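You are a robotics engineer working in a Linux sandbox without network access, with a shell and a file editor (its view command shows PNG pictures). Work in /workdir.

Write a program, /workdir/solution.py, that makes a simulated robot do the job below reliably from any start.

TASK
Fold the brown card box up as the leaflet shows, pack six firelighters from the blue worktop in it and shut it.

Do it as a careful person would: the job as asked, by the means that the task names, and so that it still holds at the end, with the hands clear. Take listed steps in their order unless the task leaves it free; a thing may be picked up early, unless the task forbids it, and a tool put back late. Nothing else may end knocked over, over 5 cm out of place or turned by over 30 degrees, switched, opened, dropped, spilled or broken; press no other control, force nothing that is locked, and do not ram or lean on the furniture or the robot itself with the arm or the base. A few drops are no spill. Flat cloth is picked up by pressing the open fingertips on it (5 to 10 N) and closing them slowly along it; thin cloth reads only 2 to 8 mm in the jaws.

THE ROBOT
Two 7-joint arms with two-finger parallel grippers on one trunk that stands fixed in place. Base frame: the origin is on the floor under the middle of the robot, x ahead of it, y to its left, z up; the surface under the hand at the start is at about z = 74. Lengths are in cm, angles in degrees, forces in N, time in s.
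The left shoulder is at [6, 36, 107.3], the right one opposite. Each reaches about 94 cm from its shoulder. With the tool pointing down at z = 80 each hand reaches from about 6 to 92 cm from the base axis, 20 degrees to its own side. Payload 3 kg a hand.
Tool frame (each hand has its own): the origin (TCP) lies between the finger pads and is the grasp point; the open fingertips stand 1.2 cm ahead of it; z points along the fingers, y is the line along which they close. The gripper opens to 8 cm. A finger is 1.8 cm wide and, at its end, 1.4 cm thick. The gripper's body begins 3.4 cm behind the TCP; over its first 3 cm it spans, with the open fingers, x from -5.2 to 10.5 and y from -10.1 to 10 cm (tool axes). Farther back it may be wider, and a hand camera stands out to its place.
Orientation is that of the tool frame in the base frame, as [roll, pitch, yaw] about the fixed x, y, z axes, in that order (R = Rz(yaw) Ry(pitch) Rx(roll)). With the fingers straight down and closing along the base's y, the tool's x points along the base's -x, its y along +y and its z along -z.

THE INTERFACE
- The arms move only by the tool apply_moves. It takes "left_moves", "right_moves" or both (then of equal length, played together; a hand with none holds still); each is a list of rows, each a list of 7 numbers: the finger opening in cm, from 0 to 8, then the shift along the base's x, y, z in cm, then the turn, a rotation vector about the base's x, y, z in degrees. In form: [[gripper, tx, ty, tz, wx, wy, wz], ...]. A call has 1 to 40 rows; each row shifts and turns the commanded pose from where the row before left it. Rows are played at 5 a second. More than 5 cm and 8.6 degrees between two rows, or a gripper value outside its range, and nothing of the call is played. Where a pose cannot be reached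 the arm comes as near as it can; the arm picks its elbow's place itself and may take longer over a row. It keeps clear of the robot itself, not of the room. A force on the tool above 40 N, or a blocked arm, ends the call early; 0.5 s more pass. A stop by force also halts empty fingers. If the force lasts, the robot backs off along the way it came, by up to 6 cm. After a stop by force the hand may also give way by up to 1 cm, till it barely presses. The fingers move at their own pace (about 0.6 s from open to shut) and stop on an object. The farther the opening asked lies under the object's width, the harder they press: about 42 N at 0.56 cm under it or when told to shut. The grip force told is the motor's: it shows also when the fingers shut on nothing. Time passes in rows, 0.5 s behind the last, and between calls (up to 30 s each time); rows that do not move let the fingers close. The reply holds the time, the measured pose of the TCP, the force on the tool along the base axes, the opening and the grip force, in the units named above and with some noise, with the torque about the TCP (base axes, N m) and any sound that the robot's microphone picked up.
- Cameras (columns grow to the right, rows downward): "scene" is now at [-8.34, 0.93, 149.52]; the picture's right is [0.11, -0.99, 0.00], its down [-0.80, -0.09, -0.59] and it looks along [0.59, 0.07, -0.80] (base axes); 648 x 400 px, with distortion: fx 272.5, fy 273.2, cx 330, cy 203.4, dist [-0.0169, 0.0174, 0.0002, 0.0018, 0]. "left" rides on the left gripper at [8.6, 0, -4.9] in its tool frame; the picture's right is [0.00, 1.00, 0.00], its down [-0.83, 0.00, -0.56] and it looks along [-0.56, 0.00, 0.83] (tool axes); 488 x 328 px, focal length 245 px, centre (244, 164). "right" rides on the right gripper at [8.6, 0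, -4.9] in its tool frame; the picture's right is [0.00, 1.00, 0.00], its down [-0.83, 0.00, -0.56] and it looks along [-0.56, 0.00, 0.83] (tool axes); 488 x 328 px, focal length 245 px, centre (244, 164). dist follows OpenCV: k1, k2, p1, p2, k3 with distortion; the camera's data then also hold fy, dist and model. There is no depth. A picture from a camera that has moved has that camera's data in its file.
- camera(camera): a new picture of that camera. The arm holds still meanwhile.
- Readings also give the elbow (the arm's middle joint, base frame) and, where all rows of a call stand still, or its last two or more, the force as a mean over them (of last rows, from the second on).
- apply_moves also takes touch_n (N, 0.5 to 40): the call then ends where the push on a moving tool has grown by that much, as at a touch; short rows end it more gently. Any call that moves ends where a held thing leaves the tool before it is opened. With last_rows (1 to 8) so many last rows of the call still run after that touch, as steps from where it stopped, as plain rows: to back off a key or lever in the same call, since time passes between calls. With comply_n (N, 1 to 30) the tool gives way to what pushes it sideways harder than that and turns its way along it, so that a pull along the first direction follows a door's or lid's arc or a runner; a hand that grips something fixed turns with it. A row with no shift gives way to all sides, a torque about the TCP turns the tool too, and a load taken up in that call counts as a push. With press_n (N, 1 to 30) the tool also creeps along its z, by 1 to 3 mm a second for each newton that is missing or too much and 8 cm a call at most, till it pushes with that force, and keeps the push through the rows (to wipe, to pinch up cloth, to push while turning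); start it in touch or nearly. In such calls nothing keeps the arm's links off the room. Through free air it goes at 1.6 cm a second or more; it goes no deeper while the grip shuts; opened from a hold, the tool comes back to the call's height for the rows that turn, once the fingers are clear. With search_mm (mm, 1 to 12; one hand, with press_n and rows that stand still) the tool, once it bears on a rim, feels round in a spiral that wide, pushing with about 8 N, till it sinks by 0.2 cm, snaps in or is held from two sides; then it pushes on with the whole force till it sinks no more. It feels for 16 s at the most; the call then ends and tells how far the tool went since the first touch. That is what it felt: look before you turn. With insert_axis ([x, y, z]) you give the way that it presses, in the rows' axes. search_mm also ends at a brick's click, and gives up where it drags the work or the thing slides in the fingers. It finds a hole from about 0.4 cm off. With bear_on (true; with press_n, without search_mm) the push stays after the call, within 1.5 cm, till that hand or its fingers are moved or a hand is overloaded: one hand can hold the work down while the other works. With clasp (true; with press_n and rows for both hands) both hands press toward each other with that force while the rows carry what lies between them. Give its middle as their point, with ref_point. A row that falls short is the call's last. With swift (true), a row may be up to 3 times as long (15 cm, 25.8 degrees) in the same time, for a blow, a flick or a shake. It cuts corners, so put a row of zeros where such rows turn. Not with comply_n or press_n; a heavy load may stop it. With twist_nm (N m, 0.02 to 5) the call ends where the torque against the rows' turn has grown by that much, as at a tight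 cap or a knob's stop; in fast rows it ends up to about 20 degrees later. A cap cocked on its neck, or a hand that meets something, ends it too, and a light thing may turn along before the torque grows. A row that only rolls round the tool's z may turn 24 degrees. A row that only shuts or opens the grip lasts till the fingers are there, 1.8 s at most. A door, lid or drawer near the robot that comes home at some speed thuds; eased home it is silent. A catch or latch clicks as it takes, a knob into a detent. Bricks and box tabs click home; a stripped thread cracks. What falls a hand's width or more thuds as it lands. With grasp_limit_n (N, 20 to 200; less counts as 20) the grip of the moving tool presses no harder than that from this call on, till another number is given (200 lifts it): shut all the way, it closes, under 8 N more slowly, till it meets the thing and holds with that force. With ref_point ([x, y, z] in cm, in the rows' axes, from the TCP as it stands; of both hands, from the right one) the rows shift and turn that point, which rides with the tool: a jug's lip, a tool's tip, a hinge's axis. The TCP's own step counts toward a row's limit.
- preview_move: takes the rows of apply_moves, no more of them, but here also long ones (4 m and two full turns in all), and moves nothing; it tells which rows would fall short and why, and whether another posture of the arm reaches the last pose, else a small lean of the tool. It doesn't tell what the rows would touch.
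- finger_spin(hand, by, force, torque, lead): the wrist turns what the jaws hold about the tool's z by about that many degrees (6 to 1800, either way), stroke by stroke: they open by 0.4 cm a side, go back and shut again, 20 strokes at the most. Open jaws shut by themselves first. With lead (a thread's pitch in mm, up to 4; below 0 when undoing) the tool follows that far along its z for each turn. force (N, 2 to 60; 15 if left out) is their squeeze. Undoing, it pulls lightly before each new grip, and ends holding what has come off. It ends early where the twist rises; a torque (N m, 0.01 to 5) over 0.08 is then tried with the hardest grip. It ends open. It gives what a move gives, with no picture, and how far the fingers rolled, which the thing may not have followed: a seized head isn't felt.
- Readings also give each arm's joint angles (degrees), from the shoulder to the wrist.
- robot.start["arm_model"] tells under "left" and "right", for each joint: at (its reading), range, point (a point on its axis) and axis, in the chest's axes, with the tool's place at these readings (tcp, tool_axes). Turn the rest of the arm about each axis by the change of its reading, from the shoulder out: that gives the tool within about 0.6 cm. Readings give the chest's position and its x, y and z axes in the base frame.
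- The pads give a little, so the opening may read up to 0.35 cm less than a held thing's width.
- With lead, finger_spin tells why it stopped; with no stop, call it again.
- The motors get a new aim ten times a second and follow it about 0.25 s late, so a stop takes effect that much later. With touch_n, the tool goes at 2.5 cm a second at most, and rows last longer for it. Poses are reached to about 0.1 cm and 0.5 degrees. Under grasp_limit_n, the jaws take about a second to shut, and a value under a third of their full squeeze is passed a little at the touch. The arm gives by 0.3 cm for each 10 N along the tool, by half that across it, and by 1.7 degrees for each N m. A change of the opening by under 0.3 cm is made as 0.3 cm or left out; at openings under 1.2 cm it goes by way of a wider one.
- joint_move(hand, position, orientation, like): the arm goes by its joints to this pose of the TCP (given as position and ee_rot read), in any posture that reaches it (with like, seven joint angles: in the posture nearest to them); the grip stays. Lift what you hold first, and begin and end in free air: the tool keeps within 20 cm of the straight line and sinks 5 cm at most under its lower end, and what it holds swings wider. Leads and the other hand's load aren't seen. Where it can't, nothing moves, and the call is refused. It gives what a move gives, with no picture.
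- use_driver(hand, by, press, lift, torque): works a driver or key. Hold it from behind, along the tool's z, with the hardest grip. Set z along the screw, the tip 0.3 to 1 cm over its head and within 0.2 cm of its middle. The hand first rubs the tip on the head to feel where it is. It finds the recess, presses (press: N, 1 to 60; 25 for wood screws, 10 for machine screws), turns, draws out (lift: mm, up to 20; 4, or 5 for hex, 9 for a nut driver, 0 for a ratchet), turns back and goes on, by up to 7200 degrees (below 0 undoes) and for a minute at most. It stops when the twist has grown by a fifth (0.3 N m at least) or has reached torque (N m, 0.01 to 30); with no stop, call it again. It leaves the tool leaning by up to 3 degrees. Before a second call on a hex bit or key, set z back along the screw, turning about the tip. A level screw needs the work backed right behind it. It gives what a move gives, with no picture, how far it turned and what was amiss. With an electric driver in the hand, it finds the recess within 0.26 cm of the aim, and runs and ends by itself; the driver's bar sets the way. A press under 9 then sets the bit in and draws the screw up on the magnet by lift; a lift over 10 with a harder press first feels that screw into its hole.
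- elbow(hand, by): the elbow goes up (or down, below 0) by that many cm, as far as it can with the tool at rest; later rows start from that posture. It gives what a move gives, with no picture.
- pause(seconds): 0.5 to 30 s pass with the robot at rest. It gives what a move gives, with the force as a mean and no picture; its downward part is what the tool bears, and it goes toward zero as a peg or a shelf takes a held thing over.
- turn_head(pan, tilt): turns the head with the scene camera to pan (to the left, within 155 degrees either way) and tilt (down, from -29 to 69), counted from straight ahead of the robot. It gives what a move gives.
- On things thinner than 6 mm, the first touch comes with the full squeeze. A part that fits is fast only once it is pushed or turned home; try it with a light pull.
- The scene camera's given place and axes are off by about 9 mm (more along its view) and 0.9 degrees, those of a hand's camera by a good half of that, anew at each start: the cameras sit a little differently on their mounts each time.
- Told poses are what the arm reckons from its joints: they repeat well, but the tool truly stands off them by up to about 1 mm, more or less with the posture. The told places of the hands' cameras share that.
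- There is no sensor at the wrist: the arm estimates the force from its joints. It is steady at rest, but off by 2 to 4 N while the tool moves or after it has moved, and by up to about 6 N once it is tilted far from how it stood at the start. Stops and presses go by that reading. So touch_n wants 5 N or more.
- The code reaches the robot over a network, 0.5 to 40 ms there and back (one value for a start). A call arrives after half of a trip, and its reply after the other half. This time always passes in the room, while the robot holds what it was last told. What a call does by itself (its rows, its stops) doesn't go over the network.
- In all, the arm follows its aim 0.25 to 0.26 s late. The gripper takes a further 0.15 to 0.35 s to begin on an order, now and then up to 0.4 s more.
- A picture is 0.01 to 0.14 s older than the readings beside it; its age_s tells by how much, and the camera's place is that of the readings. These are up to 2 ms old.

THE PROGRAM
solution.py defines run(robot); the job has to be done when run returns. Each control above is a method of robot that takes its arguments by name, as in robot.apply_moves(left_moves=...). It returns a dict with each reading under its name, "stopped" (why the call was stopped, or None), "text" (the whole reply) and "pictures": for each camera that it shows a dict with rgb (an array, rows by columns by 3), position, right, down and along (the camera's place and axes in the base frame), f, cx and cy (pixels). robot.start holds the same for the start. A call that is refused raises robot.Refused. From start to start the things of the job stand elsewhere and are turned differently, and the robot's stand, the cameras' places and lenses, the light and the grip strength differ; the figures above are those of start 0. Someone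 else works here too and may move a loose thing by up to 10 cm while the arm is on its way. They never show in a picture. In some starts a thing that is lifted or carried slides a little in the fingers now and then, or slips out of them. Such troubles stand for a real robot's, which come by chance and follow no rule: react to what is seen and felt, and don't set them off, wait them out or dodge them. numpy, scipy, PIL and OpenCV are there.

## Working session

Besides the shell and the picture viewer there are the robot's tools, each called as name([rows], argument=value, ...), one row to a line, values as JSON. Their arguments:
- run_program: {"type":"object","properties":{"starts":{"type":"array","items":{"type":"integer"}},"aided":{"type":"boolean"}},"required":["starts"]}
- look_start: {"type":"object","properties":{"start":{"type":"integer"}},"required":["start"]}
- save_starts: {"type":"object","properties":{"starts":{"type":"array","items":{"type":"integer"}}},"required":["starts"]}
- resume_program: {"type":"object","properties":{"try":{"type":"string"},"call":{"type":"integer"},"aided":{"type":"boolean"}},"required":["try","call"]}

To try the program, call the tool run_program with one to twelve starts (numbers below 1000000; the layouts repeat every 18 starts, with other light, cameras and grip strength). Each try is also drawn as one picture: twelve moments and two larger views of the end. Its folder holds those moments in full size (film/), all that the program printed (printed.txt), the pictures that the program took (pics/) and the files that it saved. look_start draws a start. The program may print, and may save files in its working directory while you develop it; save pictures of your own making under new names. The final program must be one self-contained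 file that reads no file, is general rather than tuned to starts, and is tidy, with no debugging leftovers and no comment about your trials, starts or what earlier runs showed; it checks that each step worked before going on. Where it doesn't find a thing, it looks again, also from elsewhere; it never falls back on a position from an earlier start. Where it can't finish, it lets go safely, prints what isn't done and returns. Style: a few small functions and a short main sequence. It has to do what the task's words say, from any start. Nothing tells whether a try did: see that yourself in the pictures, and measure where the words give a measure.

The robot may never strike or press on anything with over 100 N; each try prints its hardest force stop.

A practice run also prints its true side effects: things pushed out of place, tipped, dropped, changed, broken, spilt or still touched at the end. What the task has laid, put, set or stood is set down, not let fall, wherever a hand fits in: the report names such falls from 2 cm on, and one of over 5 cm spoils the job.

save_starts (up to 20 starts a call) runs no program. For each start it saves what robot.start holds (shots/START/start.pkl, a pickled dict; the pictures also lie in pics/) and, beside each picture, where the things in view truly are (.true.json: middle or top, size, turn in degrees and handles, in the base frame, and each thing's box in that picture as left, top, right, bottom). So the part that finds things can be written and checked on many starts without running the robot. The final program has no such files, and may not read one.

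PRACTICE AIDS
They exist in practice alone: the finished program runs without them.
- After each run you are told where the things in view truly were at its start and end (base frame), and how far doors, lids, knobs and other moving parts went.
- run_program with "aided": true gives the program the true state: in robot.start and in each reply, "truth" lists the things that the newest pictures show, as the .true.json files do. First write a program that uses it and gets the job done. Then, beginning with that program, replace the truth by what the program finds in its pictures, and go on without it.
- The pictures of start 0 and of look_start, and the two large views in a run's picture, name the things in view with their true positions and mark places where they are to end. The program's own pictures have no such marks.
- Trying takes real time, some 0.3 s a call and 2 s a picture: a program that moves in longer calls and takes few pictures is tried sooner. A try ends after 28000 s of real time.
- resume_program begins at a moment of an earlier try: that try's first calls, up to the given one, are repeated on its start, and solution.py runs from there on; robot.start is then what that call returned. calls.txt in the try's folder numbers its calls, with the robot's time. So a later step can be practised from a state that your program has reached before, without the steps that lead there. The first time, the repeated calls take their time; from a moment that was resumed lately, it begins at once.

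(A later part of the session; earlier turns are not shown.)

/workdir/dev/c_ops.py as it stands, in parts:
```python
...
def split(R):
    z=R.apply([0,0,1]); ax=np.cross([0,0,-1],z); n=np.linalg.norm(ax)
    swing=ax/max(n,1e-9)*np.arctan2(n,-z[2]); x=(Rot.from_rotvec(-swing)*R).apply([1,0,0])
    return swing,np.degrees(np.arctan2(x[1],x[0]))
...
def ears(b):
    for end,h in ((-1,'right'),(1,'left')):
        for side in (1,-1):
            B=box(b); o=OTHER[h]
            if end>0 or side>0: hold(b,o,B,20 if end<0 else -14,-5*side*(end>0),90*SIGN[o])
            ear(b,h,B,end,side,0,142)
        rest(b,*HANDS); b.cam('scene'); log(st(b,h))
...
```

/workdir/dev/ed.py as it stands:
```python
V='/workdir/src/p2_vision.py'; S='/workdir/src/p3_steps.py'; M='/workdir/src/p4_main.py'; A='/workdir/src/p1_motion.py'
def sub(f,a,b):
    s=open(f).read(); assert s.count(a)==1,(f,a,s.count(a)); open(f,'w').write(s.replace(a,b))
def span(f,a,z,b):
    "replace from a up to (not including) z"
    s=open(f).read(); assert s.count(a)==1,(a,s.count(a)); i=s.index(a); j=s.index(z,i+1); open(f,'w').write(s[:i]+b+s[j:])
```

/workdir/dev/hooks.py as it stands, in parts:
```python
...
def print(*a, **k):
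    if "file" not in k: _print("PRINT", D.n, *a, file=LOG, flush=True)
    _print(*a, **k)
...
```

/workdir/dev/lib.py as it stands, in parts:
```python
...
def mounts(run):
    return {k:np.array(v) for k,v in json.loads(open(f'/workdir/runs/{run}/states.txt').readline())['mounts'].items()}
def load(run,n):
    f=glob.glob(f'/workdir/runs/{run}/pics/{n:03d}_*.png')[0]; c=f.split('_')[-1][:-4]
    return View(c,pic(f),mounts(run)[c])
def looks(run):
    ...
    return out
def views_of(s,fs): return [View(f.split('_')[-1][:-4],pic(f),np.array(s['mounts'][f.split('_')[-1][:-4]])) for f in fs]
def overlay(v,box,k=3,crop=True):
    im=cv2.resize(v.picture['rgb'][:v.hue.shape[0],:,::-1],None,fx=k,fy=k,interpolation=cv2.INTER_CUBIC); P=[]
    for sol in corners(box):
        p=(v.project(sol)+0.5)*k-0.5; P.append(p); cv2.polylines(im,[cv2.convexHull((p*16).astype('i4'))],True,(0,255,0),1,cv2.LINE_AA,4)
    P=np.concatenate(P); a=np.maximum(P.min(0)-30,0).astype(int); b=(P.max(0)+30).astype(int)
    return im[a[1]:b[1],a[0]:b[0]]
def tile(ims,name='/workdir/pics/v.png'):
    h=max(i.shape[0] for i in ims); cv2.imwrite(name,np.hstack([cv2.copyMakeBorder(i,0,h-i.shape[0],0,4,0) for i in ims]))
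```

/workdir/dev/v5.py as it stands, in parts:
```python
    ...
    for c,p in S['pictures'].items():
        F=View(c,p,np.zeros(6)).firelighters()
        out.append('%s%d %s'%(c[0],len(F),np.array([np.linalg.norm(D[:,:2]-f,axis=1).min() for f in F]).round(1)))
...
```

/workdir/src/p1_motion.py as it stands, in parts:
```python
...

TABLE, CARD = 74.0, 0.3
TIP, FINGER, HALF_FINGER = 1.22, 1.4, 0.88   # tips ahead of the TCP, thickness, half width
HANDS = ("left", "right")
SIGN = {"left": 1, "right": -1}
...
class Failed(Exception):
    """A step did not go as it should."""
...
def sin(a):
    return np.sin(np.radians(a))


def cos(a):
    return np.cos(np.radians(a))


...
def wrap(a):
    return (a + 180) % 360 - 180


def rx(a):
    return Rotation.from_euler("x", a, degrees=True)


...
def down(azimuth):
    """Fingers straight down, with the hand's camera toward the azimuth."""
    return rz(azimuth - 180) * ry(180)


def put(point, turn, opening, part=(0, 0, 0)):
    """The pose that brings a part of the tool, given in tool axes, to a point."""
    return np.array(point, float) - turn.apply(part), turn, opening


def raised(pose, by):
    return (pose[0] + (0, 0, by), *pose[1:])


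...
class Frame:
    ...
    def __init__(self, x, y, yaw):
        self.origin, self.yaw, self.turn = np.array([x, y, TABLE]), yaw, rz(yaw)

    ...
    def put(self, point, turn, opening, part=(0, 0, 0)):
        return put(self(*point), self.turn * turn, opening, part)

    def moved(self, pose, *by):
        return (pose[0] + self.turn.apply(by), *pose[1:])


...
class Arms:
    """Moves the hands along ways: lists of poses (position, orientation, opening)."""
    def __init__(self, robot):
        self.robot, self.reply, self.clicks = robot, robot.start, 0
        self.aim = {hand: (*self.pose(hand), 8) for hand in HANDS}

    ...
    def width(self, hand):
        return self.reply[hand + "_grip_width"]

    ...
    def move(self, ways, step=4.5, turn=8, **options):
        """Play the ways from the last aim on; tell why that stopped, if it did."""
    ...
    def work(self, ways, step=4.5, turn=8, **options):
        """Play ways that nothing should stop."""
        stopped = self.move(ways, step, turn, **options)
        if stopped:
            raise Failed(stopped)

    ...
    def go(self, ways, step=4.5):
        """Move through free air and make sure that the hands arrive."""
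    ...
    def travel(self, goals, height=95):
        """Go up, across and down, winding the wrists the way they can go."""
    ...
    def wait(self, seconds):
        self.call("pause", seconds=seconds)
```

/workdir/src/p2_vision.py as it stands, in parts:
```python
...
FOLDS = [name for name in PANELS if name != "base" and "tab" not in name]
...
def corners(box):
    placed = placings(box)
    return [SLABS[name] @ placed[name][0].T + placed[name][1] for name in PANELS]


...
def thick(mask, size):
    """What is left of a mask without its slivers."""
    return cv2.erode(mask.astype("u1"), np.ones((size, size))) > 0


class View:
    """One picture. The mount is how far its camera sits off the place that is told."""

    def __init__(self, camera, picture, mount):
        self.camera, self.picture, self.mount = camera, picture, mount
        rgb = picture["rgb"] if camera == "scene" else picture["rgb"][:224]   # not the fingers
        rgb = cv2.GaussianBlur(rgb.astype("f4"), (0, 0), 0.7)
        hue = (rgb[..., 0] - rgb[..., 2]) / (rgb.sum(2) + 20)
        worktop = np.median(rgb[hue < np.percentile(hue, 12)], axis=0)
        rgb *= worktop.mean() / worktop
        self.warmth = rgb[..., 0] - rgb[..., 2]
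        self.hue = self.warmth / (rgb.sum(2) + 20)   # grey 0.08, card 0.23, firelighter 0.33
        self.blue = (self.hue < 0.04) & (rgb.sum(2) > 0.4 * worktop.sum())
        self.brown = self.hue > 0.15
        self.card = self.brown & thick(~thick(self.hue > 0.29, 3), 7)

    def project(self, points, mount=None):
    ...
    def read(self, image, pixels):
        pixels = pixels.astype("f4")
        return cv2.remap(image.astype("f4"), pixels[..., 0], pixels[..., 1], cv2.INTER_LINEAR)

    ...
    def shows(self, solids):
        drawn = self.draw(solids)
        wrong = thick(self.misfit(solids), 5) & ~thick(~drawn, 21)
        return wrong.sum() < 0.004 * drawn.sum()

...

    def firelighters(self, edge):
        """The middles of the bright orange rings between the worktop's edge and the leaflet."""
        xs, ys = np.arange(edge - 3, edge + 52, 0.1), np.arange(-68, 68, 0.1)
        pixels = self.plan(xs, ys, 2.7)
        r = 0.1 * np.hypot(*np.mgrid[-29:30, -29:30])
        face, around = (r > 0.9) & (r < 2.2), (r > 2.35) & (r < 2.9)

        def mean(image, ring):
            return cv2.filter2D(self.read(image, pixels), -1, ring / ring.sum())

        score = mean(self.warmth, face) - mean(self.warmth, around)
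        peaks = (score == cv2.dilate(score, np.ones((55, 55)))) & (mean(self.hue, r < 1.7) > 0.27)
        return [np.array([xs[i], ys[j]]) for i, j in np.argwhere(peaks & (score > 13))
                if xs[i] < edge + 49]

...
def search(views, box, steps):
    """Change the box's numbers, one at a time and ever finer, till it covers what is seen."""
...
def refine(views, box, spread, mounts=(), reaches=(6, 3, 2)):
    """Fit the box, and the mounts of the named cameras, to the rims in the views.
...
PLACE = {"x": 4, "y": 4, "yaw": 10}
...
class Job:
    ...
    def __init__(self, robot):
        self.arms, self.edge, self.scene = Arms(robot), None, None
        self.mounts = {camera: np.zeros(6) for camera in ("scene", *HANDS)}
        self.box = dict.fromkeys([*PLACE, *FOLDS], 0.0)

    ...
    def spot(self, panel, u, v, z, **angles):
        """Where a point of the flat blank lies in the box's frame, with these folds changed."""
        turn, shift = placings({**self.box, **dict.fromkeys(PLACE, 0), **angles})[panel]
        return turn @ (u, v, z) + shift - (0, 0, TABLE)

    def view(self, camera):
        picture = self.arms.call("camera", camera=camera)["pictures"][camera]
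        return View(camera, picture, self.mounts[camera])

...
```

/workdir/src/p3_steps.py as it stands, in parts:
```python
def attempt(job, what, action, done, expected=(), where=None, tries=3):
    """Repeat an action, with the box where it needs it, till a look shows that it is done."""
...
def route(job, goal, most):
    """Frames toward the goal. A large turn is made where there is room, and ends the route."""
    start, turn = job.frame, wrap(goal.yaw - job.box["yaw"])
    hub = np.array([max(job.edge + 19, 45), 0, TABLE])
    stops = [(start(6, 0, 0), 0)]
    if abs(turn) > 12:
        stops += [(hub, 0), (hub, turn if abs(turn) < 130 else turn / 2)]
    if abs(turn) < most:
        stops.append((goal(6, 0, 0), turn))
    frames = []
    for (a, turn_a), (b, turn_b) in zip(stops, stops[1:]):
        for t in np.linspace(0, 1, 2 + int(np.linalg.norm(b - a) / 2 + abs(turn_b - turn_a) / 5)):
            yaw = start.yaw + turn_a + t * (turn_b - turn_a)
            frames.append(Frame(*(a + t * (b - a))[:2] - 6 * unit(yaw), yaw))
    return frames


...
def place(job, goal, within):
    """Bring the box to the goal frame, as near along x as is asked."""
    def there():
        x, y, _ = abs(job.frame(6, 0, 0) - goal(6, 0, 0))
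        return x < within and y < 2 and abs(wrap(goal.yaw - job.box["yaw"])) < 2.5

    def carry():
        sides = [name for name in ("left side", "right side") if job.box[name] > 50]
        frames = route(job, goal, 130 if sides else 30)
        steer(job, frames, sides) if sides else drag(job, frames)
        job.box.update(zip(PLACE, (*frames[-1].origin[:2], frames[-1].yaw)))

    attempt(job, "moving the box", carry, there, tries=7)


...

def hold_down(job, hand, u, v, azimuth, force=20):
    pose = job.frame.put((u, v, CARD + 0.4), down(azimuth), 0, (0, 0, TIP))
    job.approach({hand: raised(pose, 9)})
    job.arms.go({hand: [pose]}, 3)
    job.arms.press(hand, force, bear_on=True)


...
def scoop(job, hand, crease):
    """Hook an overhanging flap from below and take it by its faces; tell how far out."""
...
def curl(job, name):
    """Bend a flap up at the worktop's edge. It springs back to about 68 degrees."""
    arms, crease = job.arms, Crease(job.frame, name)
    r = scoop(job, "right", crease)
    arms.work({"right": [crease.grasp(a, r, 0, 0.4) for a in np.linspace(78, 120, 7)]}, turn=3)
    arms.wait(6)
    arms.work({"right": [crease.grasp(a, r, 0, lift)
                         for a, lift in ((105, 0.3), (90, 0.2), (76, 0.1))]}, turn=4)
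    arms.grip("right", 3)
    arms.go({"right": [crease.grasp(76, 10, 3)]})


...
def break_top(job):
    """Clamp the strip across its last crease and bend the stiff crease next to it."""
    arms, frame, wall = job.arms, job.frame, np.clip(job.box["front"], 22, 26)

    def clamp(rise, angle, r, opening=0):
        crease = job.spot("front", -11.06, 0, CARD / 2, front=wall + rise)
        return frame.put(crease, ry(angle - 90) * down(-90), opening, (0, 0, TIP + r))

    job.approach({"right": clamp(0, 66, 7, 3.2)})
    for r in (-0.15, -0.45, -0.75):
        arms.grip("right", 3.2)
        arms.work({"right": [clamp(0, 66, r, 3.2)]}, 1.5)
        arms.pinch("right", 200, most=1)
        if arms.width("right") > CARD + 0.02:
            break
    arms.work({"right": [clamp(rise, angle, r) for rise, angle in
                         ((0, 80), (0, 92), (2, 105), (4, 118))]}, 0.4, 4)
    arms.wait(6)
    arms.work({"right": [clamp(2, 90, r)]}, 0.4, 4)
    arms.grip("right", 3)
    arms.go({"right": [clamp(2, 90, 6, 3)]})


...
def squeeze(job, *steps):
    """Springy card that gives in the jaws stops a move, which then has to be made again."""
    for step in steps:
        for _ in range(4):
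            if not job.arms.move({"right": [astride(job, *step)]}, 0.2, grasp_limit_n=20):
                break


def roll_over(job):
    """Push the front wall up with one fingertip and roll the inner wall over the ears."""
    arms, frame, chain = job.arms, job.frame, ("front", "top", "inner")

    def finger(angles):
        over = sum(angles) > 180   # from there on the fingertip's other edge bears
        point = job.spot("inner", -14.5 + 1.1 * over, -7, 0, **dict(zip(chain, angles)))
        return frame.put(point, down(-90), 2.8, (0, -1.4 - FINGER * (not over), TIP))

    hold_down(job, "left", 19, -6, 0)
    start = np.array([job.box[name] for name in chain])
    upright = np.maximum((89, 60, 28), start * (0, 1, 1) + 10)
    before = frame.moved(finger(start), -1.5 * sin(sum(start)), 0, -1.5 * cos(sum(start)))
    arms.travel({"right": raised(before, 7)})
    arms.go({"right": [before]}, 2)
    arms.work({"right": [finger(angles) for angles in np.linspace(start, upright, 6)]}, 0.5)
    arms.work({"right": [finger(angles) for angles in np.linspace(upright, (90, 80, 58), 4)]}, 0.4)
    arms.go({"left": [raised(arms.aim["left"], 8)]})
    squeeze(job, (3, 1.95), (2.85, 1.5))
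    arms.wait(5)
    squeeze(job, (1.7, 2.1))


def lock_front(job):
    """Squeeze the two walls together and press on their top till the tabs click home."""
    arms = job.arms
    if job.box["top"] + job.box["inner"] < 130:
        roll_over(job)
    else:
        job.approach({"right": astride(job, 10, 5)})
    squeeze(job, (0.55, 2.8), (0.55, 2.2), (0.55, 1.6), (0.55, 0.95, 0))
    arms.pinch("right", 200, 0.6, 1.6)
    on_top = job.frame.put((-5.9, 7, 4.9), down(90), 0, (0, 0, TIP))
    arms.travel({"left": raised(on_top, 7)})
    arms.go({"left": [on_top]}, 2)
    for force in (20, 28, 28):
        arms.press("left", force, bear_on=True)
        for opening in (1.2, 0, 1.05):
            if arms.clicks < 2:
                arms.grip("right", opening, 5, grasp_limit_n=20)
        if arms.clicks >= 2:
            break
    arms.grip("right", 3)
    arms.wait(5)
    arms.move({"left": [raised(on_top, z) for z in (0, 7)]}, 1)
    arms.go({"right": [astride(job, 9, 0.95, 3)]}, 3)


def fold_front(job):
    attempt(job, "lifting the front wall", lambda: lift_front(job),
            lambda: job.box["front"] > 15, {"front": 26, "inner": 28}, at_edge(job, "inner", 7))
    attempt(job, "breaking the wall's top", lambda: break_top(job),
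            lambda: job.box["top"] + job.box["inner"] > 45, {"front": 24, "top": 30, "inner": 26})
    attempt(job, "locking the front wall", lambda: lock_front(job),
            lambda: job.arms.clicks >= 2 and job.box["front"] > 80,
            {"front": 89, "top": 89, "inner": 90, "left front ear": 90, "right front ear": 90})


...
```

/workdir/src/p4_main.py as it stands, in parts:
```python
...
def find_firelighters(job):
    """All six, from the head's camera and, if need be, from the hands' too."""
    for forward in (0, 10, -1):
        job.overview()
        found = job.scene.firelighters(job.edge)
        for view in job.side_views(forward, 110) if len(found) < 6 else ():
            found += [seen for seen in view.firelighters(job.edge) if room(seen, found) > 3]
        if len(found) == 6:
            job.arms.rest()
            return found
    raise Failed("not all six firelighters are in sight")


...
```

View /workdir/runs/063_start1/bad_660_scene.png

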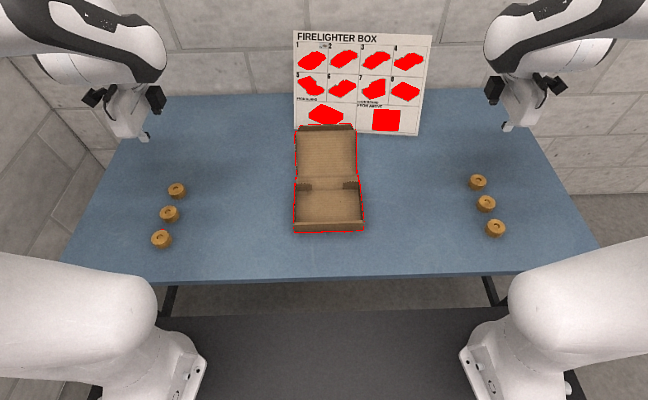

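```bash
cd /workdir && for s in 1 4 5; do echo == $s; awk '/DO lifting/{p=1} p' runs/063_start$s/log.txt | cut -c1-170 | head -48; done
```

```text
== 1
DO lifting the front wall 384
   . 387 scoop:705 r g5.58 F[-1  1  2] [37.9  6.9 74.2  0. ] 
   . 388 scoop:706 r g5.32 F[0 0 5] [37.8  7.  74.2  0. ] 
   . 389 scoop:707 r g3.20 F[-6  0 13] [38.4  6.9 74.2  0. ] inner:9
   . 390 scoop:711 r g0.29 F[-1  0  2] [37.7  7.  74.1  0. ] inner:48 top:14 front:6
   . 391 pinch:221 r g0.24 F[ 0 -1  2] [37.6  7.  74.2  0. ] inner:50
   . 393 lift_front:804 l g4.45 F[1 1 1] [37.5  7.1 74.2  0. ] inner:52 top:12
   . 394 pinch:221 l g0.27 F[2 4 0] [37.5  7.  74.2  0. ] 
   . 395 lift_front:806 l g0.27 F[1 3 3] [37.5  6.9 74.2  0. ] inner:53
   . 396 lift_front:812 r g0.24 F[-2 -2  1] [37.7  6.8 74.4  1. ] Rfe:83 inner:44 top:8 front:50 Lfe:87 Rs:86
   . 397 lift_front:813 l g0.27 F[0 3 5] r g0.24 F[-2 -1  1] [37.7  6.8 74.4  1. ] 
   . 398 lift_front:814 r g0.24 F[ 1 -1  1] [37.5  6.9 74.3  0. ] Rfe:82 inner:47 front:34 Lfe:85
   . 399 lift_front:815 r g3.03 F[-1  0  1] [37.6  6.8 74.3  0. ] inner:32 top:2 front:32
   . 400 lift_front:816 r g3.03 F[-1  0  1] [37.6  6.8 74.1  0. ] Lfe:82 inner:29 front:26
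   . 401 lift_front:817 l g4.54 F[1 0 0] [37.6  6.8 74.2  0. ] 
   . 402 lift_front:818 l g4.54 F[ 0  0 -1] [37.6  6.8 74.2  0. ] 
LOOK 409 t=789 [37.6  6.7  0.6] err [-0.04 -0.08  0.58] front:30/26 inner:23/29 Ls:91/89 Lfe:83/82 Lbe:81/82 Rs:87/86 Rfe:82/82 Rbe:81/82
DO breaking the wall's top 409
   . 412 break_top:831 r g3.25 F[-2  1  1] [37.6  6.8 74.2  0. ] 
   . 413 break_top:832 r g3.25 F[-1 -1  2] [37.6  6.8 74.2  0. ] 
   . 414 pinch:221 r g0.39 F[ 0 -1  4] [38.   6.8 74.2  0. ] top:14 inner:34
   . 415 break_top:836 r g0.37 F[-2 -2  6] [37.8  6.8 74.2  0. ] top:67 inner:31
   . 416 break_top:838 l g8.01 F[0 1 0] r g0.36 F[-1 -2  5] [37.8  6.8 74.2  0. ] 
   . 417 break_top:839 r g0.31 F[-1 -1  3] [37.9  6.8 74.2  0. ] top:50 inner:19 front:23
   . 418 break_top:840 r g3.01 F[-1 -1  1] [38.   6.8 74.2  0. ] top:37 inner:22
   . 419 break_top:841 r g3.01 F[0 0 0] [38.   6.8 74.2  0. ] 
LOOK 426 t=825 [38.   6.7  0.5] err [-0.01 -0.09  0.48] front:22/23 top:44/37 inner:15/22 Ls:91/89 Lfe:83/82 Lbe:81/82 Rs:87/86 Rfe:82/82 Rbe:81/82
DO locking the front wall 426
   . 429 hold_down:689 l g0.00 F[1 0 1] [38.   6.8 74.2  0. ] 
   . 430 press:227 l g0.00 F[2 2 5] [38.   6.8 74.2  0. ] 
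   . 431 press:230 l g0.00 F[-4  6 20] [38.   6.8 74.2  0. ] 
   . 433 roll_over:872 r g2.81 F[-1  0  2] [38.1  6.7 74.2  0. ] 
   . 434 roll_over:873 r g2.81 F[-2  1  3] [38.1  6.7 74.2  0. ] Rfe:87 inner:41 top:60 Rs:84 front:77
   . 435 roll_over:874 r g2.81 F[ 2 -8 29] [38.1  6.7 74.2  0. ] top:67 inner:46 front:82
   . 436 roll_over:875 l g0.00 F[1 1 0] [38.1  6.7 74.2  0. ] 
   . 437 roll_over:875 l g0.00 F[0 1 0] [38.1  6.8 74.2  0. ] 
  TEXT 438 ['squeeze:854', 'roll_over:876'] stopped in row 2 (right hand): the force on the tool passed its limit at 40 N (the readings are from after the stop); the comm
   . 438 squeeze:854 r g2.35 F[-2 -1  6] [38.2  6.8 74.2  0. ] top:64 front:84
  TEXT 439 ['squeeze:854', 'roll_over:876'] stopped in row 6 (right hand): the held thing left the tool; the commanded pose is now the measured one
   . 439 squeeze:854 r g1.53 F[0 1 5] [38.3  6.8 74.1  0. ] Rfe:89 top:96 Rs:90 inner:58 front:88
   . 440 squeeze:854 r g2.02 F[0 1 3] [38.1  6.8 74.2  0. ] top:92 inner:47
  TEXT 441 ['squeeze:854', 'roll_over:876'] stopped in row 2 (right hand): the held thing left the tool; the commanded pose is now the measured one
   . 441 squeeze:854 r g1.60 F[0 1 3] [38.1  6.8 74.2  0. ] top:97 inner:52
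   . 442 squeeze:854 r g1.60 F[0 0 5] [38.1  6.8 74.1  0. ] 
   . 443 roll_over:877 l g0.00 F[1 1 0] r g1.60 F[0 0 5] [38.1  6.8 74.1  0. ] 
   . 444 squeeze:854 r g2.07 F[-2  0  8] [38.   6.8 74.1  1. ] inner:55
   . 445 squeeze:854 r g2.86 F[-2  0  6] [38.   6.8 74.2  1. ] 
   . 446 squeeze:854 r g2.36 F[1 1 4] [38.   6.8 74.1  1. ] inner:64 top:94
== 4
DO lifting the front wall 407
   . 410 scoop:705 r g5.30 F[-1  1 -1] [42.7  7.  74.2  0. ] 
   . 411 scoop:706 r g5.30 F[-3  0  3] [42.7  7.  74.2  0. ] 
   . 412 scoop:707 r g3.20 F[-7  0 13] [43.6  6.4 74.2 -3. ] inner:9
   . 413 scoop:711 r g0.54 F[0 0 2] [43.2  6.4 74.2 -2. ] inner:39 top:14 front:6
   . 414 pinch:221 r g0.24 F[0 3 2] [42.3  7.  74.2  0. ] inner:52 top:15 front:2
   . 416 lift_front:804 l g4.49 F[-1 -1  2] [42.3  7.  74.2  0. ] inner:54 top:14
   . 417 pinch:221 l g0.27 F[-1 -2  2] [42.3  7.  74.2  0. ] 
   . 418 lift_front:806 l g0.27 F[-1 -2  4] [42.3  7.  74.2  0. ] 
   . 419 lift_front:812 r g0.24 F[-2  2 -3] [42.5  7.  74.4  1. ] inner:44 top:11 front:46 Lfe:86
   . 420 lift_front:813 l g0.27 F[ 1 -1  6] r g0.24 F[-1  2 -2] [42.5  7.  74.3  1. ] 
   . 421 lift_front:814 r g0.24 F[ 3  3 -2] [42.3  7.  74.2  0. ] inner:47 front:31 Lfe:83
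   . 422 lift_front:815 r g3.06 F[ 0  1 -1] [42.4  7.  74.2  0. ] inner:32 top:5 front:29
   . 423 lift_front:816 r g3.03 F[0 1 0] [42.4  7.  74.2  0. ] inner:30 front:24
   . 424 lift_front:817 l g4.45 F[ 0 -1  1] [42.4  7.  74.2  0. ] 
   . 425 lift_front:818 l g4.45 F[ 1 -1  0] [42.4  7.  74.2  0. ] 
LOOK 432 t=817 [42.3  7.1  0.4] err [-0.06  0.07  0.4 ] front:23/24 top:0/4 inner:33/30 Ls:90/88 Lfe:82/82 Lbe:82/82 Rs:89/86 Rfe:82/83 Rbe:81/82
DO breaking the wall's top 432
   . 435 break_top:831 r g3.16 F[-1  0  1] [42.4  7.  74.2  0. ] 
   . 436 break_top:832 r g3.16 F[-1  0  0] [42.4  7.  74.2  0. ] 
   . 437 pinch:221 r g0.37 F[-1  0  4] [42.5  7.  74.2  0. ] top:26 inner:23
   . 438 break_top:836 r g0.31 F[-2 -2 10] [42.4  7.1 74.2  1. ] top:71 inner:21 front:29
   . 439 break_top:838 l g7.96 F[ 1 -2  0] r g0.31 F[-2 -2  9] [42.4  7.1 74.2  1. ] 
   . 440 break_top:839 r g0.31 F[0 2 2] [42.6  7.  74.2  0. ] top:55 inner:17 front:21
   . 441 break_top:840 r g2.99 F[0 1 0] [42.6  7.  74.2  1. ] top:40 inner:23
   . 442 break_top:841 r g2.99 F[-2  0 -1] [42.6  7.  74.2  1. ] 
LOOK 449 t=854 [42.6  7.1  0.5] err [-0.02  0.08 -0.51] front:21/20 top:37/40 inner:25/23 Ls:90/88 Lfe:82/82 Lbe:82/82 Rs:89/86 Rfe:82/83 Rbe:81/81
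DO locking the front wall 449
   . 452 hold_down:689 l g0.00 F[-1  0  0] [42.6  7.  74.2  1. ] 
   . 453 press:227 l g0.00 F[0 0 5] [42.6  7.  74.2  0. ] 
   . 454 press:230 l g0.00 F[-6  2 19] [42.7  7.  74.2  0. ] 
   . 456 roll_over:872 r g2.86 F[-1 -1  2] [42.7  7.  74.2  0. ] 
  TEXT 457 ['roll_over:873', 'lock_front:885'] right hand out of reach, approached as far as the arm can: row 23 (row 23: the arm would meet the other arm; short by 0.3 c
   . 457 roll_over:873 r g2.89 F[-3  0  4] [42.7  7.  74.2  1. ] inner:42 Rs:86 top:65 front:40
   . 458 roll_over:874 r g2.92 F[-8 -4 18] [42.7  7.  74.2  1. ] Rfe:81 inner:47 Rs:89 front:26 top:80
   . 459 roll_over:875 l g0.00 F[ 1 -1  0] [43.7  7.  74.2  0. ] front:13 top:78
   . 460 roll_over:875 l g0.00 F[ 0 -1  0] [43.8  7.  74.2  0. ] 
   . 461 squeeze:854 r g2.07 F[-5  0  6] [44.4  7.2 74.2  1. ] Rfe:65 Rs:87
   . 462 squeeze:854 r g1.56 F[-2  3  4] [44.6  7.  76.5  0. ] Rfe:72 inner:44 top:76 front:26 Rs:84
   . 463 roll_over:877 l g0.00 F[ 0 -1  0] r g1.60 F[-2  1  4] [44.6  7.  76.5  0. ] 
   . 464 squeeze:854 r g2.24 F[-8  2 13] [45.7  6.8 76.6 -1. ] Rfe:57 inner:40 top:66 front:20 Rs:80 back:-2
   . 465 squeeze:854 r g2.89 F[0 2 3] [47.   5.8 74.3 -2. ] Rfe:45 top:48 inner:33 front:11 Rs:77
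   . 466 squeeze:854 r g2.24 F[1 1 2] [47.   5.8 74.2 -2. ] Rfe:37 top:43 inner:31
   . 467 squeeze:854 r g1.73 F[0 2 3] [46.9  5.8 74.2 -2. ] Rfe:35 top:50
   . 468 squeeze:854 r g1.50 F[0 2 3] [46.7  5.6 74.2 -3. ] top:54 Rs:75
   . 469 pinch:221 r g1.33 F[-2  2  4] [46.7  5.5 74.1 -3. ] top:57 inner:25 back:0
   . 471 lock_front:892 l g0.00 F[ 0 -1  3] [47.   5.2 74.1 -4. ] Rfe:33 Lfe:81 front:8 Rs:74
   . 472 press:227 l g0.00 F[ 0 -1  4] [47.1  5.2 74.2 -4. ] 
== 5
DO lifting the front wall 371
   . 374 scoop:705 r g5.55 F[ 0 -1  1] [42.6  6.9 74.2  0. ] 
   . 375 scoop:706 r g5.55 F[-2 -2  4] [42.7  7.  74.2  0. ] 
   . 376 scoop:707 r g3.29 F[-5 -2 13] [43.5  6.3 74.2 -3. ] inner:8
   . 377 scoop:711 r g0.55 F[-2 -2  2] [43.1  6.2 74.2 -3. ] inner:38 top:14 front:6
   . 378 pinch:221 r g0.22 F[ 0 -1  3] [42.3  6.8 74.2  0. ] inner:53 top:16 front:1
   . 380 lift_front:804 l g4.51 F[-1  0  0] [42.3  6.9 74.2  0. ] inner:55 top:15
   . 381 pinch:221 l g0.30 F[-1  0  1] [42.3  7.  74.2  0. ] 
   . 382 lift_front:806 l g0.30 F[0 1 6] [42.3  7.  74.2  0. ] 
   . 383 lift_front:812 r g0.22 F[ 0  2 -2] [42.4  6.9 74.4  1. ] inner:46 top:12 front:43 Lfe:85
   . 384 lift_front:813 l g0.30 F[ 0 -1  6] r g0.22 F[ 0  2 -2] [42.4  6.9 74.4  1. ] 
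   . 385 lift_front:814 r g0.22 F[3 0 1] [42.2  6.9 74.3  0. ] inner:48 front:29 Lfe:82
   . 386 lift_front:815 r g3.03 F[2 1 1] [42.4  6.9 74.2  0. ] inner:32 top:6 front:27
   . 387 lift_front:816 r g3.03 F[ 0  0 -1] [42.4  7.  74.2  0. ] inner:30 front:22
   . 388 lift_front:817 l g4.44 F[1 1 0] [42.4  7.  74.2  0. ] 
   . 389 lift_front:818 l g4.44 F[ 0  0 -2] [42.4  7.  74.2  0. ] 
LOOK 396 t=775 [42.2  7.   0.4] err [-0.16 -0.    0.43] front:22/22 top:0/5 inner:36/30 Ls:91/88 Lfe:82/82 Lbe:82/81 Rs:88/86 Rfe:82/82 Rbe:82/82
DO breaking the wall's top 396
   . 399 break_top:831 r g3.22 F[ 0 -1  1] [42.4  7.  74.2  0. ] 
   . 400 break_top:832 r g3.22 F[-2 -2  1] [42.4  7.  74.2  0. ] 
   . 401 pinch:221 r g0.30 F[-2 -3  4] [42.4  7.  74.2  0. ] top:29 inner:19
   . 402 break_top:831 r g3.18 F[-1 -2  0] [42.5  7.  74.2  0. ] top:10 inner:23
   . 403 break_top:832 r g3.18 F[-2  0  1] [42.5  7.  74.2  0. ] 
   . 404 pinch:221 r g0.41 F[-1 -1  6] [42.4  7.  74.2  0. ] top:37 inner:18 front:20
   . 405 break_top:836 r g0.30 F[ 0  0 12] [42.2  7.1 74.2  1. ] top:89 inner:6 front:25
   . 406 break_top:838 l g7.99 F[ 0  0 -1] r g0.30 F[ 0  0 12] [42.2  7.1 74.2  1. ] 
   . 407 break_top:839 r g0.30 F[ 1 -1  2] [42.5  7.  74.2  0. ] top:66 inner:10 front:16
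   . 408 break_top:840 r g3.00 F[ 0 -1  1] [42.5  7.  74.2  0. ] top:51 inner:15
   . 409 break_top:841 r g3.00 F[0 0 0] [42.5  7.  74.2  0. ] 
LOOK 416 t=816 [42.4  7.   0.4] err [-0.1   0.03  0.42] front:21/17 top:39/51 inner:26/15 Ls:91/88 Lfe:82/82 Lbe:82/81 Rs:88/86 Rfe:82/82 Rbe:82/82
DO locking the front wall 416
   . 419 hold_down:689 l g0.00 F[0 1 1] [42.5  7.  74.2  0. ] 
   . 420 press:227 l g0.00 F[-2  0  6] [42.6  7.  74.2  0. ] 
   . 421 press:230 l g0.00 F[-5  3 18] [42.6  7.  74.2  0. ] 
   . 423 roll_over:872 r g2.81 F[0 0 2] [42.7  7.  74.2  0. ] 
  TEXT 424 ['roll_over:873', 'lock_front:885'] right hand out of reach, approached as far as the arm can: row 23 (row 23: the arm would meet the other arm; short by 0.4 c
   . 424 roll_over:873 r g2.81 F[-2 -1  5] [42.7  6.9 74.2  0. ] inner:33 top:79 front:22
   . 425 roll_over:874 r g2.81 F[ 1 -2  6] [42.7  6.9 74.2  0. ] inner:40 front:10 top:92
   . 426 roll_over:875 l g0.00 F[1 0 0] [42.7  6.9 74.2  0. ] 
   . 427 roll_over:875 l g0.00 F[ 0  0 -1] [42.7  6.9 74.2  0. ] 
   . 428 squeeze:854 r g1.92 F[-1 -1  4] [43.2  6.9 74.2  1. ] Rfe:86 front:14 top:94
   . 429 squeeze:854 r g1.59 F[ 0 -2  8] [43.2  6.9 74.4  1. ] 
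   . 430 roll_over:877 l g0.00 F[ 0  0 -1] r g1.59 F[ 0 -1  7] [43.2  6.9 74.4  1. ] 
   . 431 squeeze:854 r g2.07 F[0 1 6] [43.1  6.9 75.   1. ] Rfe:93 front:8 top:113
   . 432 squeeze:854 r g2.77 F[ 2 -2  8] [43.   6.9 74.6  0. ] Rfe:100 inner:42 front:4 top:132
   . 433 squeeze:854 r g2.37 F[2 1 5] [42.9  6.9 74.4  0. ] 
   . 434 squeeze:854 r g1.66 F[2 1 6] [42.7  7.  74.3  0. ] front:1 top:134
   . 435 squeeze:854 r g0.30 F[ 2 -2  5] [40.1  8.1 74.2 12. ] Rfe:101 front:5 Lfe:102
```

```bash
cd /workdir && cat > /tmp/e.py <<'EOF'
exec(open('/workdir/dev/ed.py').read())
# leaflet out of the card mask
sub(V,'''    def __init__(self, camera, picture, mount):
        self.camera, self.picture, self.mount = camera, picture, mount
''','''    def __init__(self, camera, picture, mount, edge):
        self.camera, self.picture, self.mount, self.edge = camera, picture, mount, edge
''')
sub(V,'''        self.card = self.brown & thick(~thick(self.hue > 0.29, 3), 7)
''','''        self.card = self.brown & thick(~thick(self.hue > 0.29, 3), 7) & self.nearer(edge + DEPTH)

    def nearer(self, x):
        """The pixels whose rays reach the height of the worktop before they get to x."""
        told, (rows, columns) = self.picture, np.indices(self.hue.shape)
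        rays = np.dstack([columns - told["cx"], rows - told["cy"], 0 * rows + told["f"]])
        rays = rays @ np.array([told["right"], told["down"], told["along"]])
        eye = told["position"]
        return rays[..., 0] * (eye[2] - TABLE) < -rays[..., 2] * (x - eye[0])
''')
sub(V,'''    def firelighters(self, edge):''','''    def firelighters(self):''')
sub(V,'np.arange(edge - 3, edge + 52, 0.1)','self.edge + np.arange(-3, DEPTH + 3, 0.1)')
sub(V,'if xs[i] < edge + 49]','if xs[i] < self.edge + DEPTH]')
sub(V,'self.arms, self.edge, self.scene = Arms(robot), None, None','self.arms, self.edge, self.scene = Arms(robot), np.inf, None')
sub(V,'return View(camera, picture, self.mounts[camera])','return View(camera, picture, self.mounts[camera], self.edge)')
s=open(S).read().replace('firelighters(job.edge)','firelighters()'); open(S,'w').write(s)
s=open(M).read().replace('firelighters(job.edge)','firelighters()'); open(M,'w').write(s)
sub(A,'TABLE, CARD = 74.0, 0.3\n','TABLE, CARD = 74.0, 0.3\nDEPTH = 49   # of the worktop, from its front edge to the leaflet with its brown drawings\n')
# half turns by way of yaw 0, nearer hub
sub(S,'''    hub = np.array([max(job.edge + 19, 45), 0, TABLE])
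''','''    if abs(turn) > 130:   # by way of the lid pointing ahead
        turn = wrap(goal.yaw) - wrap(start.yaw)
    hub = np.array([np.clip(job.edge + 19, 45, 56), 0, TABLE])
''')
sub(S,'carry, there, tries=7','carry, there, tries=10')
sub(S,'''def hold_down(job, hand, u, v, azimuth, force=20):
    pose = job.frame.put((u, v, CARD + 0.4), down(azimuth), 0, (0, 0, TIP))
''','''def hold_down(job, hand, u, v, azimuth, force=20, lean=0):
    height = CARD + 0.4 + FINGER * sin(lean)
    pose = job.frame.put((u, v, height), rx(-lean) * down(azimuth), 0, (0, 0, TIP))
''')
sub(S,'''    r = scoop(job, "right", crease)
    side = Crease''','''    r = scoop(job, "right", crease)
    job.flat_card = arms.width("right")
    side = Crease''')
sub(S,'if arms.width("right") > CARD + 0.02:','if arms.width("right") > job.flat_card + 0.03:')
sub(V,'''        self.mounts = {camera: np.zeros(6) for camera in ("scene", *HANDS)}
''','''        self.flat_card = CARD   # what the right jaws read on it
        self.mounts = {camera: np.zeros(6) for camera in ("scene", *HANDS)}
''')
span(S,'def roll_over(job):','def lock_front','''def roll_over(job):
    """Push the front wall up with one fingertip and stroke the inner wall over the ears."""
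    arms, frame = job.arms, job.frame

    def finger(front, top, inner, r, opening=3.6):
        over = front + top + inner > 180   # from there on the fingertip's other edge bears
        point = job.spot("inner", -11.71 - max(r - FINGER * over, 0), -7, 0,
                         front=front, top=top, inner=inner)
        return frame.put(point, down(-90), opening, (0, -opening / 2 - FINGER * (not over), TIP))

    hold_down(job, "left", 20, -5, 0, lean=12)
    front, top, inner = (job.box[name] for name in ("front", "top", "inner"))
    stages = np.maximum([(front, top, inner, 0.5), (65, top + 8, inner + 3, 0.5),
                         (90, top + 10, inner + 6, 1.2), (91, 58, 32, 2.9), (90, 72, 50, 3.1)],
                        (front, top, inner, 0))
    slope = front + top + inner
    before = frame.moved(finger(*stages[0]), -2 * sin(slope), 0, max(-2 * cos(slope), 0))
    arms.travel({"right": raised(before, 7)})
    arms.go({"right": [before]}, 2)
    for start, end in zip(stages, stages[1:]):
        arms.work({"right": [finger(*stage) for stage in np.linspace(start, end, 5)]}, 0.4)
    if search([job.view("right")], job.box, {"front": 20})["front"] < 0:
        raise Failed("the wall did not come up")
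    arms.move({"right": [finger(90, 80, 58, 3.1, 2.4)]}, 0.2, grasp_limit_n=20)
    arms.go({"left": [raised(arms.aim["left"], 8)]})
    squeeze(job, (3, 1.95), (2.85, 1.5))
    arms.wait(5)
    squeeze(job, (1.7, 2.1))


''')
sub(S,'''    attempt(job, "locking the front wall", lambda: lock_front(job),
            lambda: job.arms.clicks >= 2 and job.box["front"] > 80,
            {"front": 89, "top": 89, "inner": 90, "left front ear": 90, "right front ear": 90})
''','''    locked = {"front": 89, "top": 89, "inner": 90, "left front ear": 90, "right front ear": 90}
    attempt(job, "locking the front wall", lambda: lock_front(job),
            lambda: job.arms.clicks >= 2 and job.box["front"] > 80, locked)
    job.box.update(locked)
''')
EOF
python3 /tmp/e.py && sed -i "s/return View(c,pic(f),mounts(run)\[c\])/return View(c,pic(f),mounts(run)[c],json.loads(open(f'\/workdir\/runs\/{run}\/states.txt').readline())['edge'])/; s/def views_of(s,fs): return \[View(f.split('_')\[-1\]\[:-4\],pic(f),np.array(s\['mounts'\]\[f.split('_')\[-1\]\[:-4\]\]))/def views_of(s,fs): return [View(f.split('_')[-1][:-4],pic(f),np.array(s['mounts'][f.split('_')[-1][:-4]]),s['edge'])/" dev/lib.py && grep -n "View(" dev/lib.py | cut -c1-200; grep -n "TEXT" runs/06[23]*/log.txt | grep drag | cut -c1-190; grep -A12 "STEP 7" runs/063_start1/log.txt | cut -c1-250
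cat > /tmp/t.py <<'EOF'
exec(open('/workdir/dev/lib.py').read())
L=looks('063_start1'); n=max(L); s,fs=L[n]; print(n,fs,s['edge'])
ns=sorted(L); print(ns[-4:])
EOF
python3 /tmp/t.py; ls runs/063_start1/*.pkl | tail -4; ls runs/063_start1/bad*
```

```text
10:    return View(c,pic(f),mounts(run)[c],json.loads(open(f'/workdir/runs/{run}/states.txt').readline())['edge'])
20:        out[s['n']]=(s,[View(f.split('_')[-1][:-4],pic(f),np.array(s['mounts'][f.split('_')[-1][:-4]])) for f in fs] if 0 else fs)
22:def views_of(s,fs): return [View(f.split('_')[-1][:-4],pic(f),np.array(s['mounts'][f.split('_')[-1][:-4]]),s['edge']) for f in fs]
runs/062_start5/log.txt:64:  TEXT 135 ['drag:638', 'carry:668'] stopped in row 5 (left hand): the force on the tool passed its limit at 40 N (the readings are from after the stop); the comma
runs/062_start5/log.txt:72:  TEXT 148 ['drag:638', 'carry:668'] stopped in row 4 (left hand): the force on the tool passed its limit at 40 N (the readings are from after the stop); the comma
runs/062_start5/log.txt:80:  TEXT 162 ['drag:638', 'carry:668'] stopped in row 6 (left hand): the force on the tool passed its limit at 40 N (the readings are from after the stop); the comma
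runs/063_start1/log.txt:64:  TEXT 133 ['drag:638', 'carry:668'] stopped in row 4 (right hand): the force on the tool passed its limit at 40 N (the readings are from after the stop); the comm
runs/063_start4/log.txt:47:  TEXT 104 ['drag:638', 'carry:668'] stopped in row 31 (right hand): the force on the tool passed its limit at 40 N (the readings are from after the stop); the com
runs/063_start4/log.txt:55:  TEXT 117 ['drag:638', 'carry:668'] stopped in row 10 (right hand): the force on the tool passed its limit at 40 N (the readings are from after the stop); the com
runs/063_start4/log.txt:62:  TEXT 129 ['drag:636', 'carry:668'] stopped in row 4 (right hand): the force on the tool passed its limit at 40 N (the readings are from after the stop); the comm
runs/063_start4/log.txt:70:  TEXT 142 ['drag:638', 'carry:668'] stopped in row 9 (right hand): the force on the tool passed its limit at 40 N (the readings are from after the stop); the comm
STEP 7 pack the firelighters 647
DO moving the box 647
   . 650 steer:652 l g4.01 F[1 0 0] [ 45.1   6.   74.1 -90. ] Lbe:85 Rbe:85
   . 651 pinch:221 l g0.27 F[1 0 0] [ 45.2   5.9  74.2 -89. ] 
   . 652 steer:654 l g0.27 F[0 1 0] [45.   0.  74.2  0. ] Ls:91
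   . 653 steer:655 l g2.98 F[0 0 0] [45.   0.  74.1  0. ] 
   . 654 steer:656 l g2.98 F[-1  1  0] [45.   0.  74.1  0. ] 
  BADVIEW 660 scene
  BADVIEW 665 scene
  BADVIEW 670 scene
LOOK 670 t=1310 [45.6  0.   0. ] err [0.6 0.  0. ] front:90/89 top:58/87 inner:90/92 back:42/42 flap:68/68 Ls:92/91 Lfe:82/90 Lbe:85/86 Lw:97/90 Rs:91/89 Rfe:82/90 Rbe:84/85 Rw:96/94
PRINT 670 Stopped: the box could not be made out. Not done: pack the firelighters; shut the lid
   . 671 let_go:243 l g8.01 F[1 0 0] r g7.96 F[ 0 -1 -1] [45.   0.  74.1  0. ] 
670 ['/workdir/runs/063_start1/pics/705_scene.png', '/workdir/runs/063_start1/pics/707_left.png', '/workdir/runs/063_start1/pics/708_right.png'] 25.350000000000918
[599, 622, 647, 670]
runs/063_start1/bad_660_scene.png
runs/063_start1/bad_665_scene.png
runs/063_start1/bad_670_scene.pngls: cannot access 'runs/063_start1/*.pkl': No such file or directory
```

```bash
cd /workdir && ls runs/063_start1/pics | sort -n | tail -12 | tr '\n' ' '; cat > /tmp/t.py <<'EOF'
exec(open('/workdir/dev/lib.py').read())
import glob
L=looks('063_start1'); s=L[647][0]
files=sorted(glob.glob('/workdir/runs/063_start1/pics/*.png'),key=lambda f:int(f.split('/')[-1].split('_')[0]))
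for k in (9,6,3):
  views=views_of(s,files[-k:][:3])
  for pin in (0,1):
    box={**s['box'],'x':45.2,'y':0.2,'yaw':1}
    if pin: box.update({"front": 89, "top": 89, "inner": 90, "left front ear": 90, "right front ear": 90})
    box=search(views[:1],box,PLACE); a=[box[k] for k in PLACE]
    box=search(views,box,{"x": 0.5, "y": 0.5, "yaw": 1.5}); b=[box[k] for k in PLACE]
    box=refine(views,box,{**dict.fromkeys(FOLDS,0.5),**PLACE})
    print(pin,np.array(a),np.array(b),{k:round(v,1) for k,v in box.items() if k in('x','y','yaw','back','lid','front','flap')},[v.shows(corners(box)) for v in views])
  if k==9: tile([overlay(v,box,2) for v in views])
print({k:round(v) for k,v in s['box'].items()})
EOF
python3 /tmp/t.py; grep "LOOK\|END" runs/063_start1/log.txt | tail -14 | cut -c1-200
```

```text
700_scene.json 700_scene.png 702_left.json 702_left.png 703_right.json 703_right.png 705_scene.json 705_scene.png 707_left.json 707_left.png 708_right.json 708_right.png 0 [45.2 -0.4  1. ] [45.12 -0.2   0.4 ] {'x': np.float64(45.1), 'y': np.float64(-0.1), 'yaw': np.float64(0.2), 'front': np.float64(90.0), 'back': np.float64(42.2), 'lid': np.float64(0.1), 'flap': np.float64(68.4)} [np.True_, np.True_, np.True_]
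1 [45.2 -0.4  1. ] [45.12 -0.2   0.4 ] {'x': np.float64(45.1), 'y': np.float64(-0.1), 'yaw': np.float64(0.2), 'front': np.float64(89.2), 'back': np.float64(42.3), 'lid': np.float64(0.1), 'flap': np.float64(68.5)} [np.True_, np.True_, np.True_]
0 [45.2 -0.4  1. ] [45.2  -0.12  0.78] {'x': np.float64(45.1), 'y': np.float64(-0.1), 'yaw': np.float64(0.2), 'front': np.float64(90.1), 'back': np.float64(42.2), 'lid': np.float64(-0.0), 'flap': np.float64(68.3)} [np.True_, np.True_, np.True_]
1 [45.2 -0.4  1. ] [45.2  -0.12  0.85] {'x': np.float64(45.1), 'y': np.float64(-0.1), 'yaw': np.float64(0.2), 'front': np.float64(89.4), 'back': np.float64(42.3), 'lid': np.float64(-0.0), 'flap': np.float64(68.3)} [np.True_, np.True_, np.True_]
0 [45.2 -0.4  1. ] [45.2  -0.35  1.  ] {'x': np.float64(45.0), 'y': np.float64(-0.1), 'yaw': np.float64(0.2), 'front': np.float64(90.3), 'back': np.float64(42.3), 'lid': np.float64(-0.2), 'flap': np.float64(68.1)} [np.True_, np.True_, np.True_]
1 [45.2 -0.4  1. ] [45.2  -0.35  1.  ] {'x': np.float64(45.1), 'y': np.float64(-0.1), 'yaw': np.float64(0.2), 'front': np.float64(89.2), 'back': np.float64(42.5), 'lid': np.float64(-0.2), 'flap': np.float64(68.2)} [np.True_, np.True_, np.True_]
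{'x': 45, 'y': 6, 'yaw': 991, 'front': 88, 'top': 67, 'inner': 90, 'back': 43, 'lid': 0, 'flap': 68, 'left side': 91, 'left front ear': 84, 'left back ear': 81, 'left wing': 92, 'right side': 91, 'right front ear': 82, 'right back ear': 81, 'right wing': 98}
END 464 t=900 [38.1  6.6  0.4] err [ 0.04 -0.12  0.43] front:91/89 top:67/87 inner:90/92 Ls:90/90 Lfe:84/90 Lbe:81/82 Rs:91/90 Rfe:82/90 Rbe:81/82
LOOK 478 t=931 [ 34.5 -19.9  90.2] err [ 0.16 -0.11  0.22] front:89/89 top:67/87 inner:90/92 Ls:90/90 Lfe:84/90 Lbe:81/82 Rs:90/91 Rfe:82/90 Rbe:81/82
LOOK 497 t=976 [ 34.7 -20.   90.1] err [ 0.19 -0.07  0.07] front:89/89 top:67/87 inner:90/92 Ls:90/90 Lfe:84/90 Lbe:81/82 Lw:65/68 Rs:91/90 Rfe:82/90 Rbe:81/82
LOOK 511 t=1001 [  49.9   -0.3 -179.9] err [ 0.11 -0.17  0.13] front:90/89 top:67/87 inner:90/92 Ls:90/90 Lfe:84/90 Lbe:81/82 Lw:65/68 Rs:91/91 Rfe:82/90 Rbe:81/82
LOOK 530 t=1045 [  50.    -0.4 -180. ] err [ 0.05 -0.08  0.02] front:90/89 top:67/87 inner:90/92 flap:68/68 Ls:90/90 Lfe:84/90 Lbe:81/82 Lw:65/68 Rs:91/91 Rfe:82/90 Rbe:81/82
LOOK 544 t=1071 [ 34.3  19.5 -90.1] err [ 0.12 -0.11 -0.15] front:89/89 top:67/87 inner:90/92 flap:68/68 Ls:90/90 Lfe:84/90 Lbe:81/82 Lw:65/68 Rs:91/91 Rfe:82/90 Rbe:81/82
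LOOK 563 t=1116 [ 34.7  19.4 -90.4] err [ 0.15 -0.11 -0.4 ] front:89/89 top:67/87 inner:90/92 flap:68/68 Ls:90/90 Lfe:84/90 Lbe:81/82 Lw:66/68 Rs:91/91 Rfe:82/90 Rbe:81/82 Rw:72/68
LOOK 576 t=1136 [ 45.1   6.  -90.2] err [ 0.15 -0.17 -0.17] front:89/89 top:67/87 inner:90/92 flap:68/68 Ls:92/90 Lfe:84/90 Lbe:81/82 Lw:69/68 Rs:91/91 Rfe:82/90 Rbe:81/82 Rw:72/68
LOOK 599 t=1174 [ 45.1   6.  -90.2] err [ 0.08 -0.09 -0.17] front:88/89 top:67/87 inner:90/92 flap:68/68 Ls:92/90 Lfe:84/90 Lbe:81/82 Lw:92/92 Rs:92/91 Rfe:82/90 Rbe:81/82 Rw:72/68
LOOK 622 t=1212 [ 45.2   6.  -89.7] err [ 0.09 -0.15  0.34] front:88/89 top:67/87 inner:90/92 flap:68/68 Ls:92/90 Lfe:84/90 Lbe:81/82 Lw:92/92 Rs:92/91 Rfe:82/90 Rbe:81/82 Rw:98/95
END 622 t=1212 [ 45.2   6.  -89.7] err [ 0.09 -0.15  0.34] front:88/89 top:67/87 inner:90/92 flap:68/68 Ls:92/90 Lfe:84/90 Lbe:81/82 Lw:92/92 Rs:92/91 Rfe:82/90 Rbe:81/82 Rw:98/95
LOOK 647 t=1276 [ 45.2   5.8 -89.5] err [ 0.15 -0.15  0.51] front:88/89 top:67/87 inner:90/92 back:43/42 flap:68/68 Ls:91/89 Lfe:84/90 Lbe:81/82 Lw:92/90 Rs:91/89 Rfe:82/90 Rbe:81/82 Rw:98/95
END 647 t=1276 [ 45.2   5.8 -89.5] err [ 0.15 -0.15  0.51] front:88/89 top:67/87 inner:90/92 back:43/42 flap:68/68 Ls:91/89 Lfe:84/90 Lbe:81/82 Lw:92/90 Rs:91/89 Rfe:82/90 Rbe:81/82 Rw:98/95
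LOOK 670 t=1310 [45.6  0.   0. ] err [0.6 0.  0. ] front:90/89 top:58/87 inner:90/92 back:42/42 flap:68/68 Ls:92/91 Lfe:82/90 Lbe:85/86 Lw:97/90 Rs:91/89 Rfe:82/90 Rbe:84/85 Rw:96/94
```

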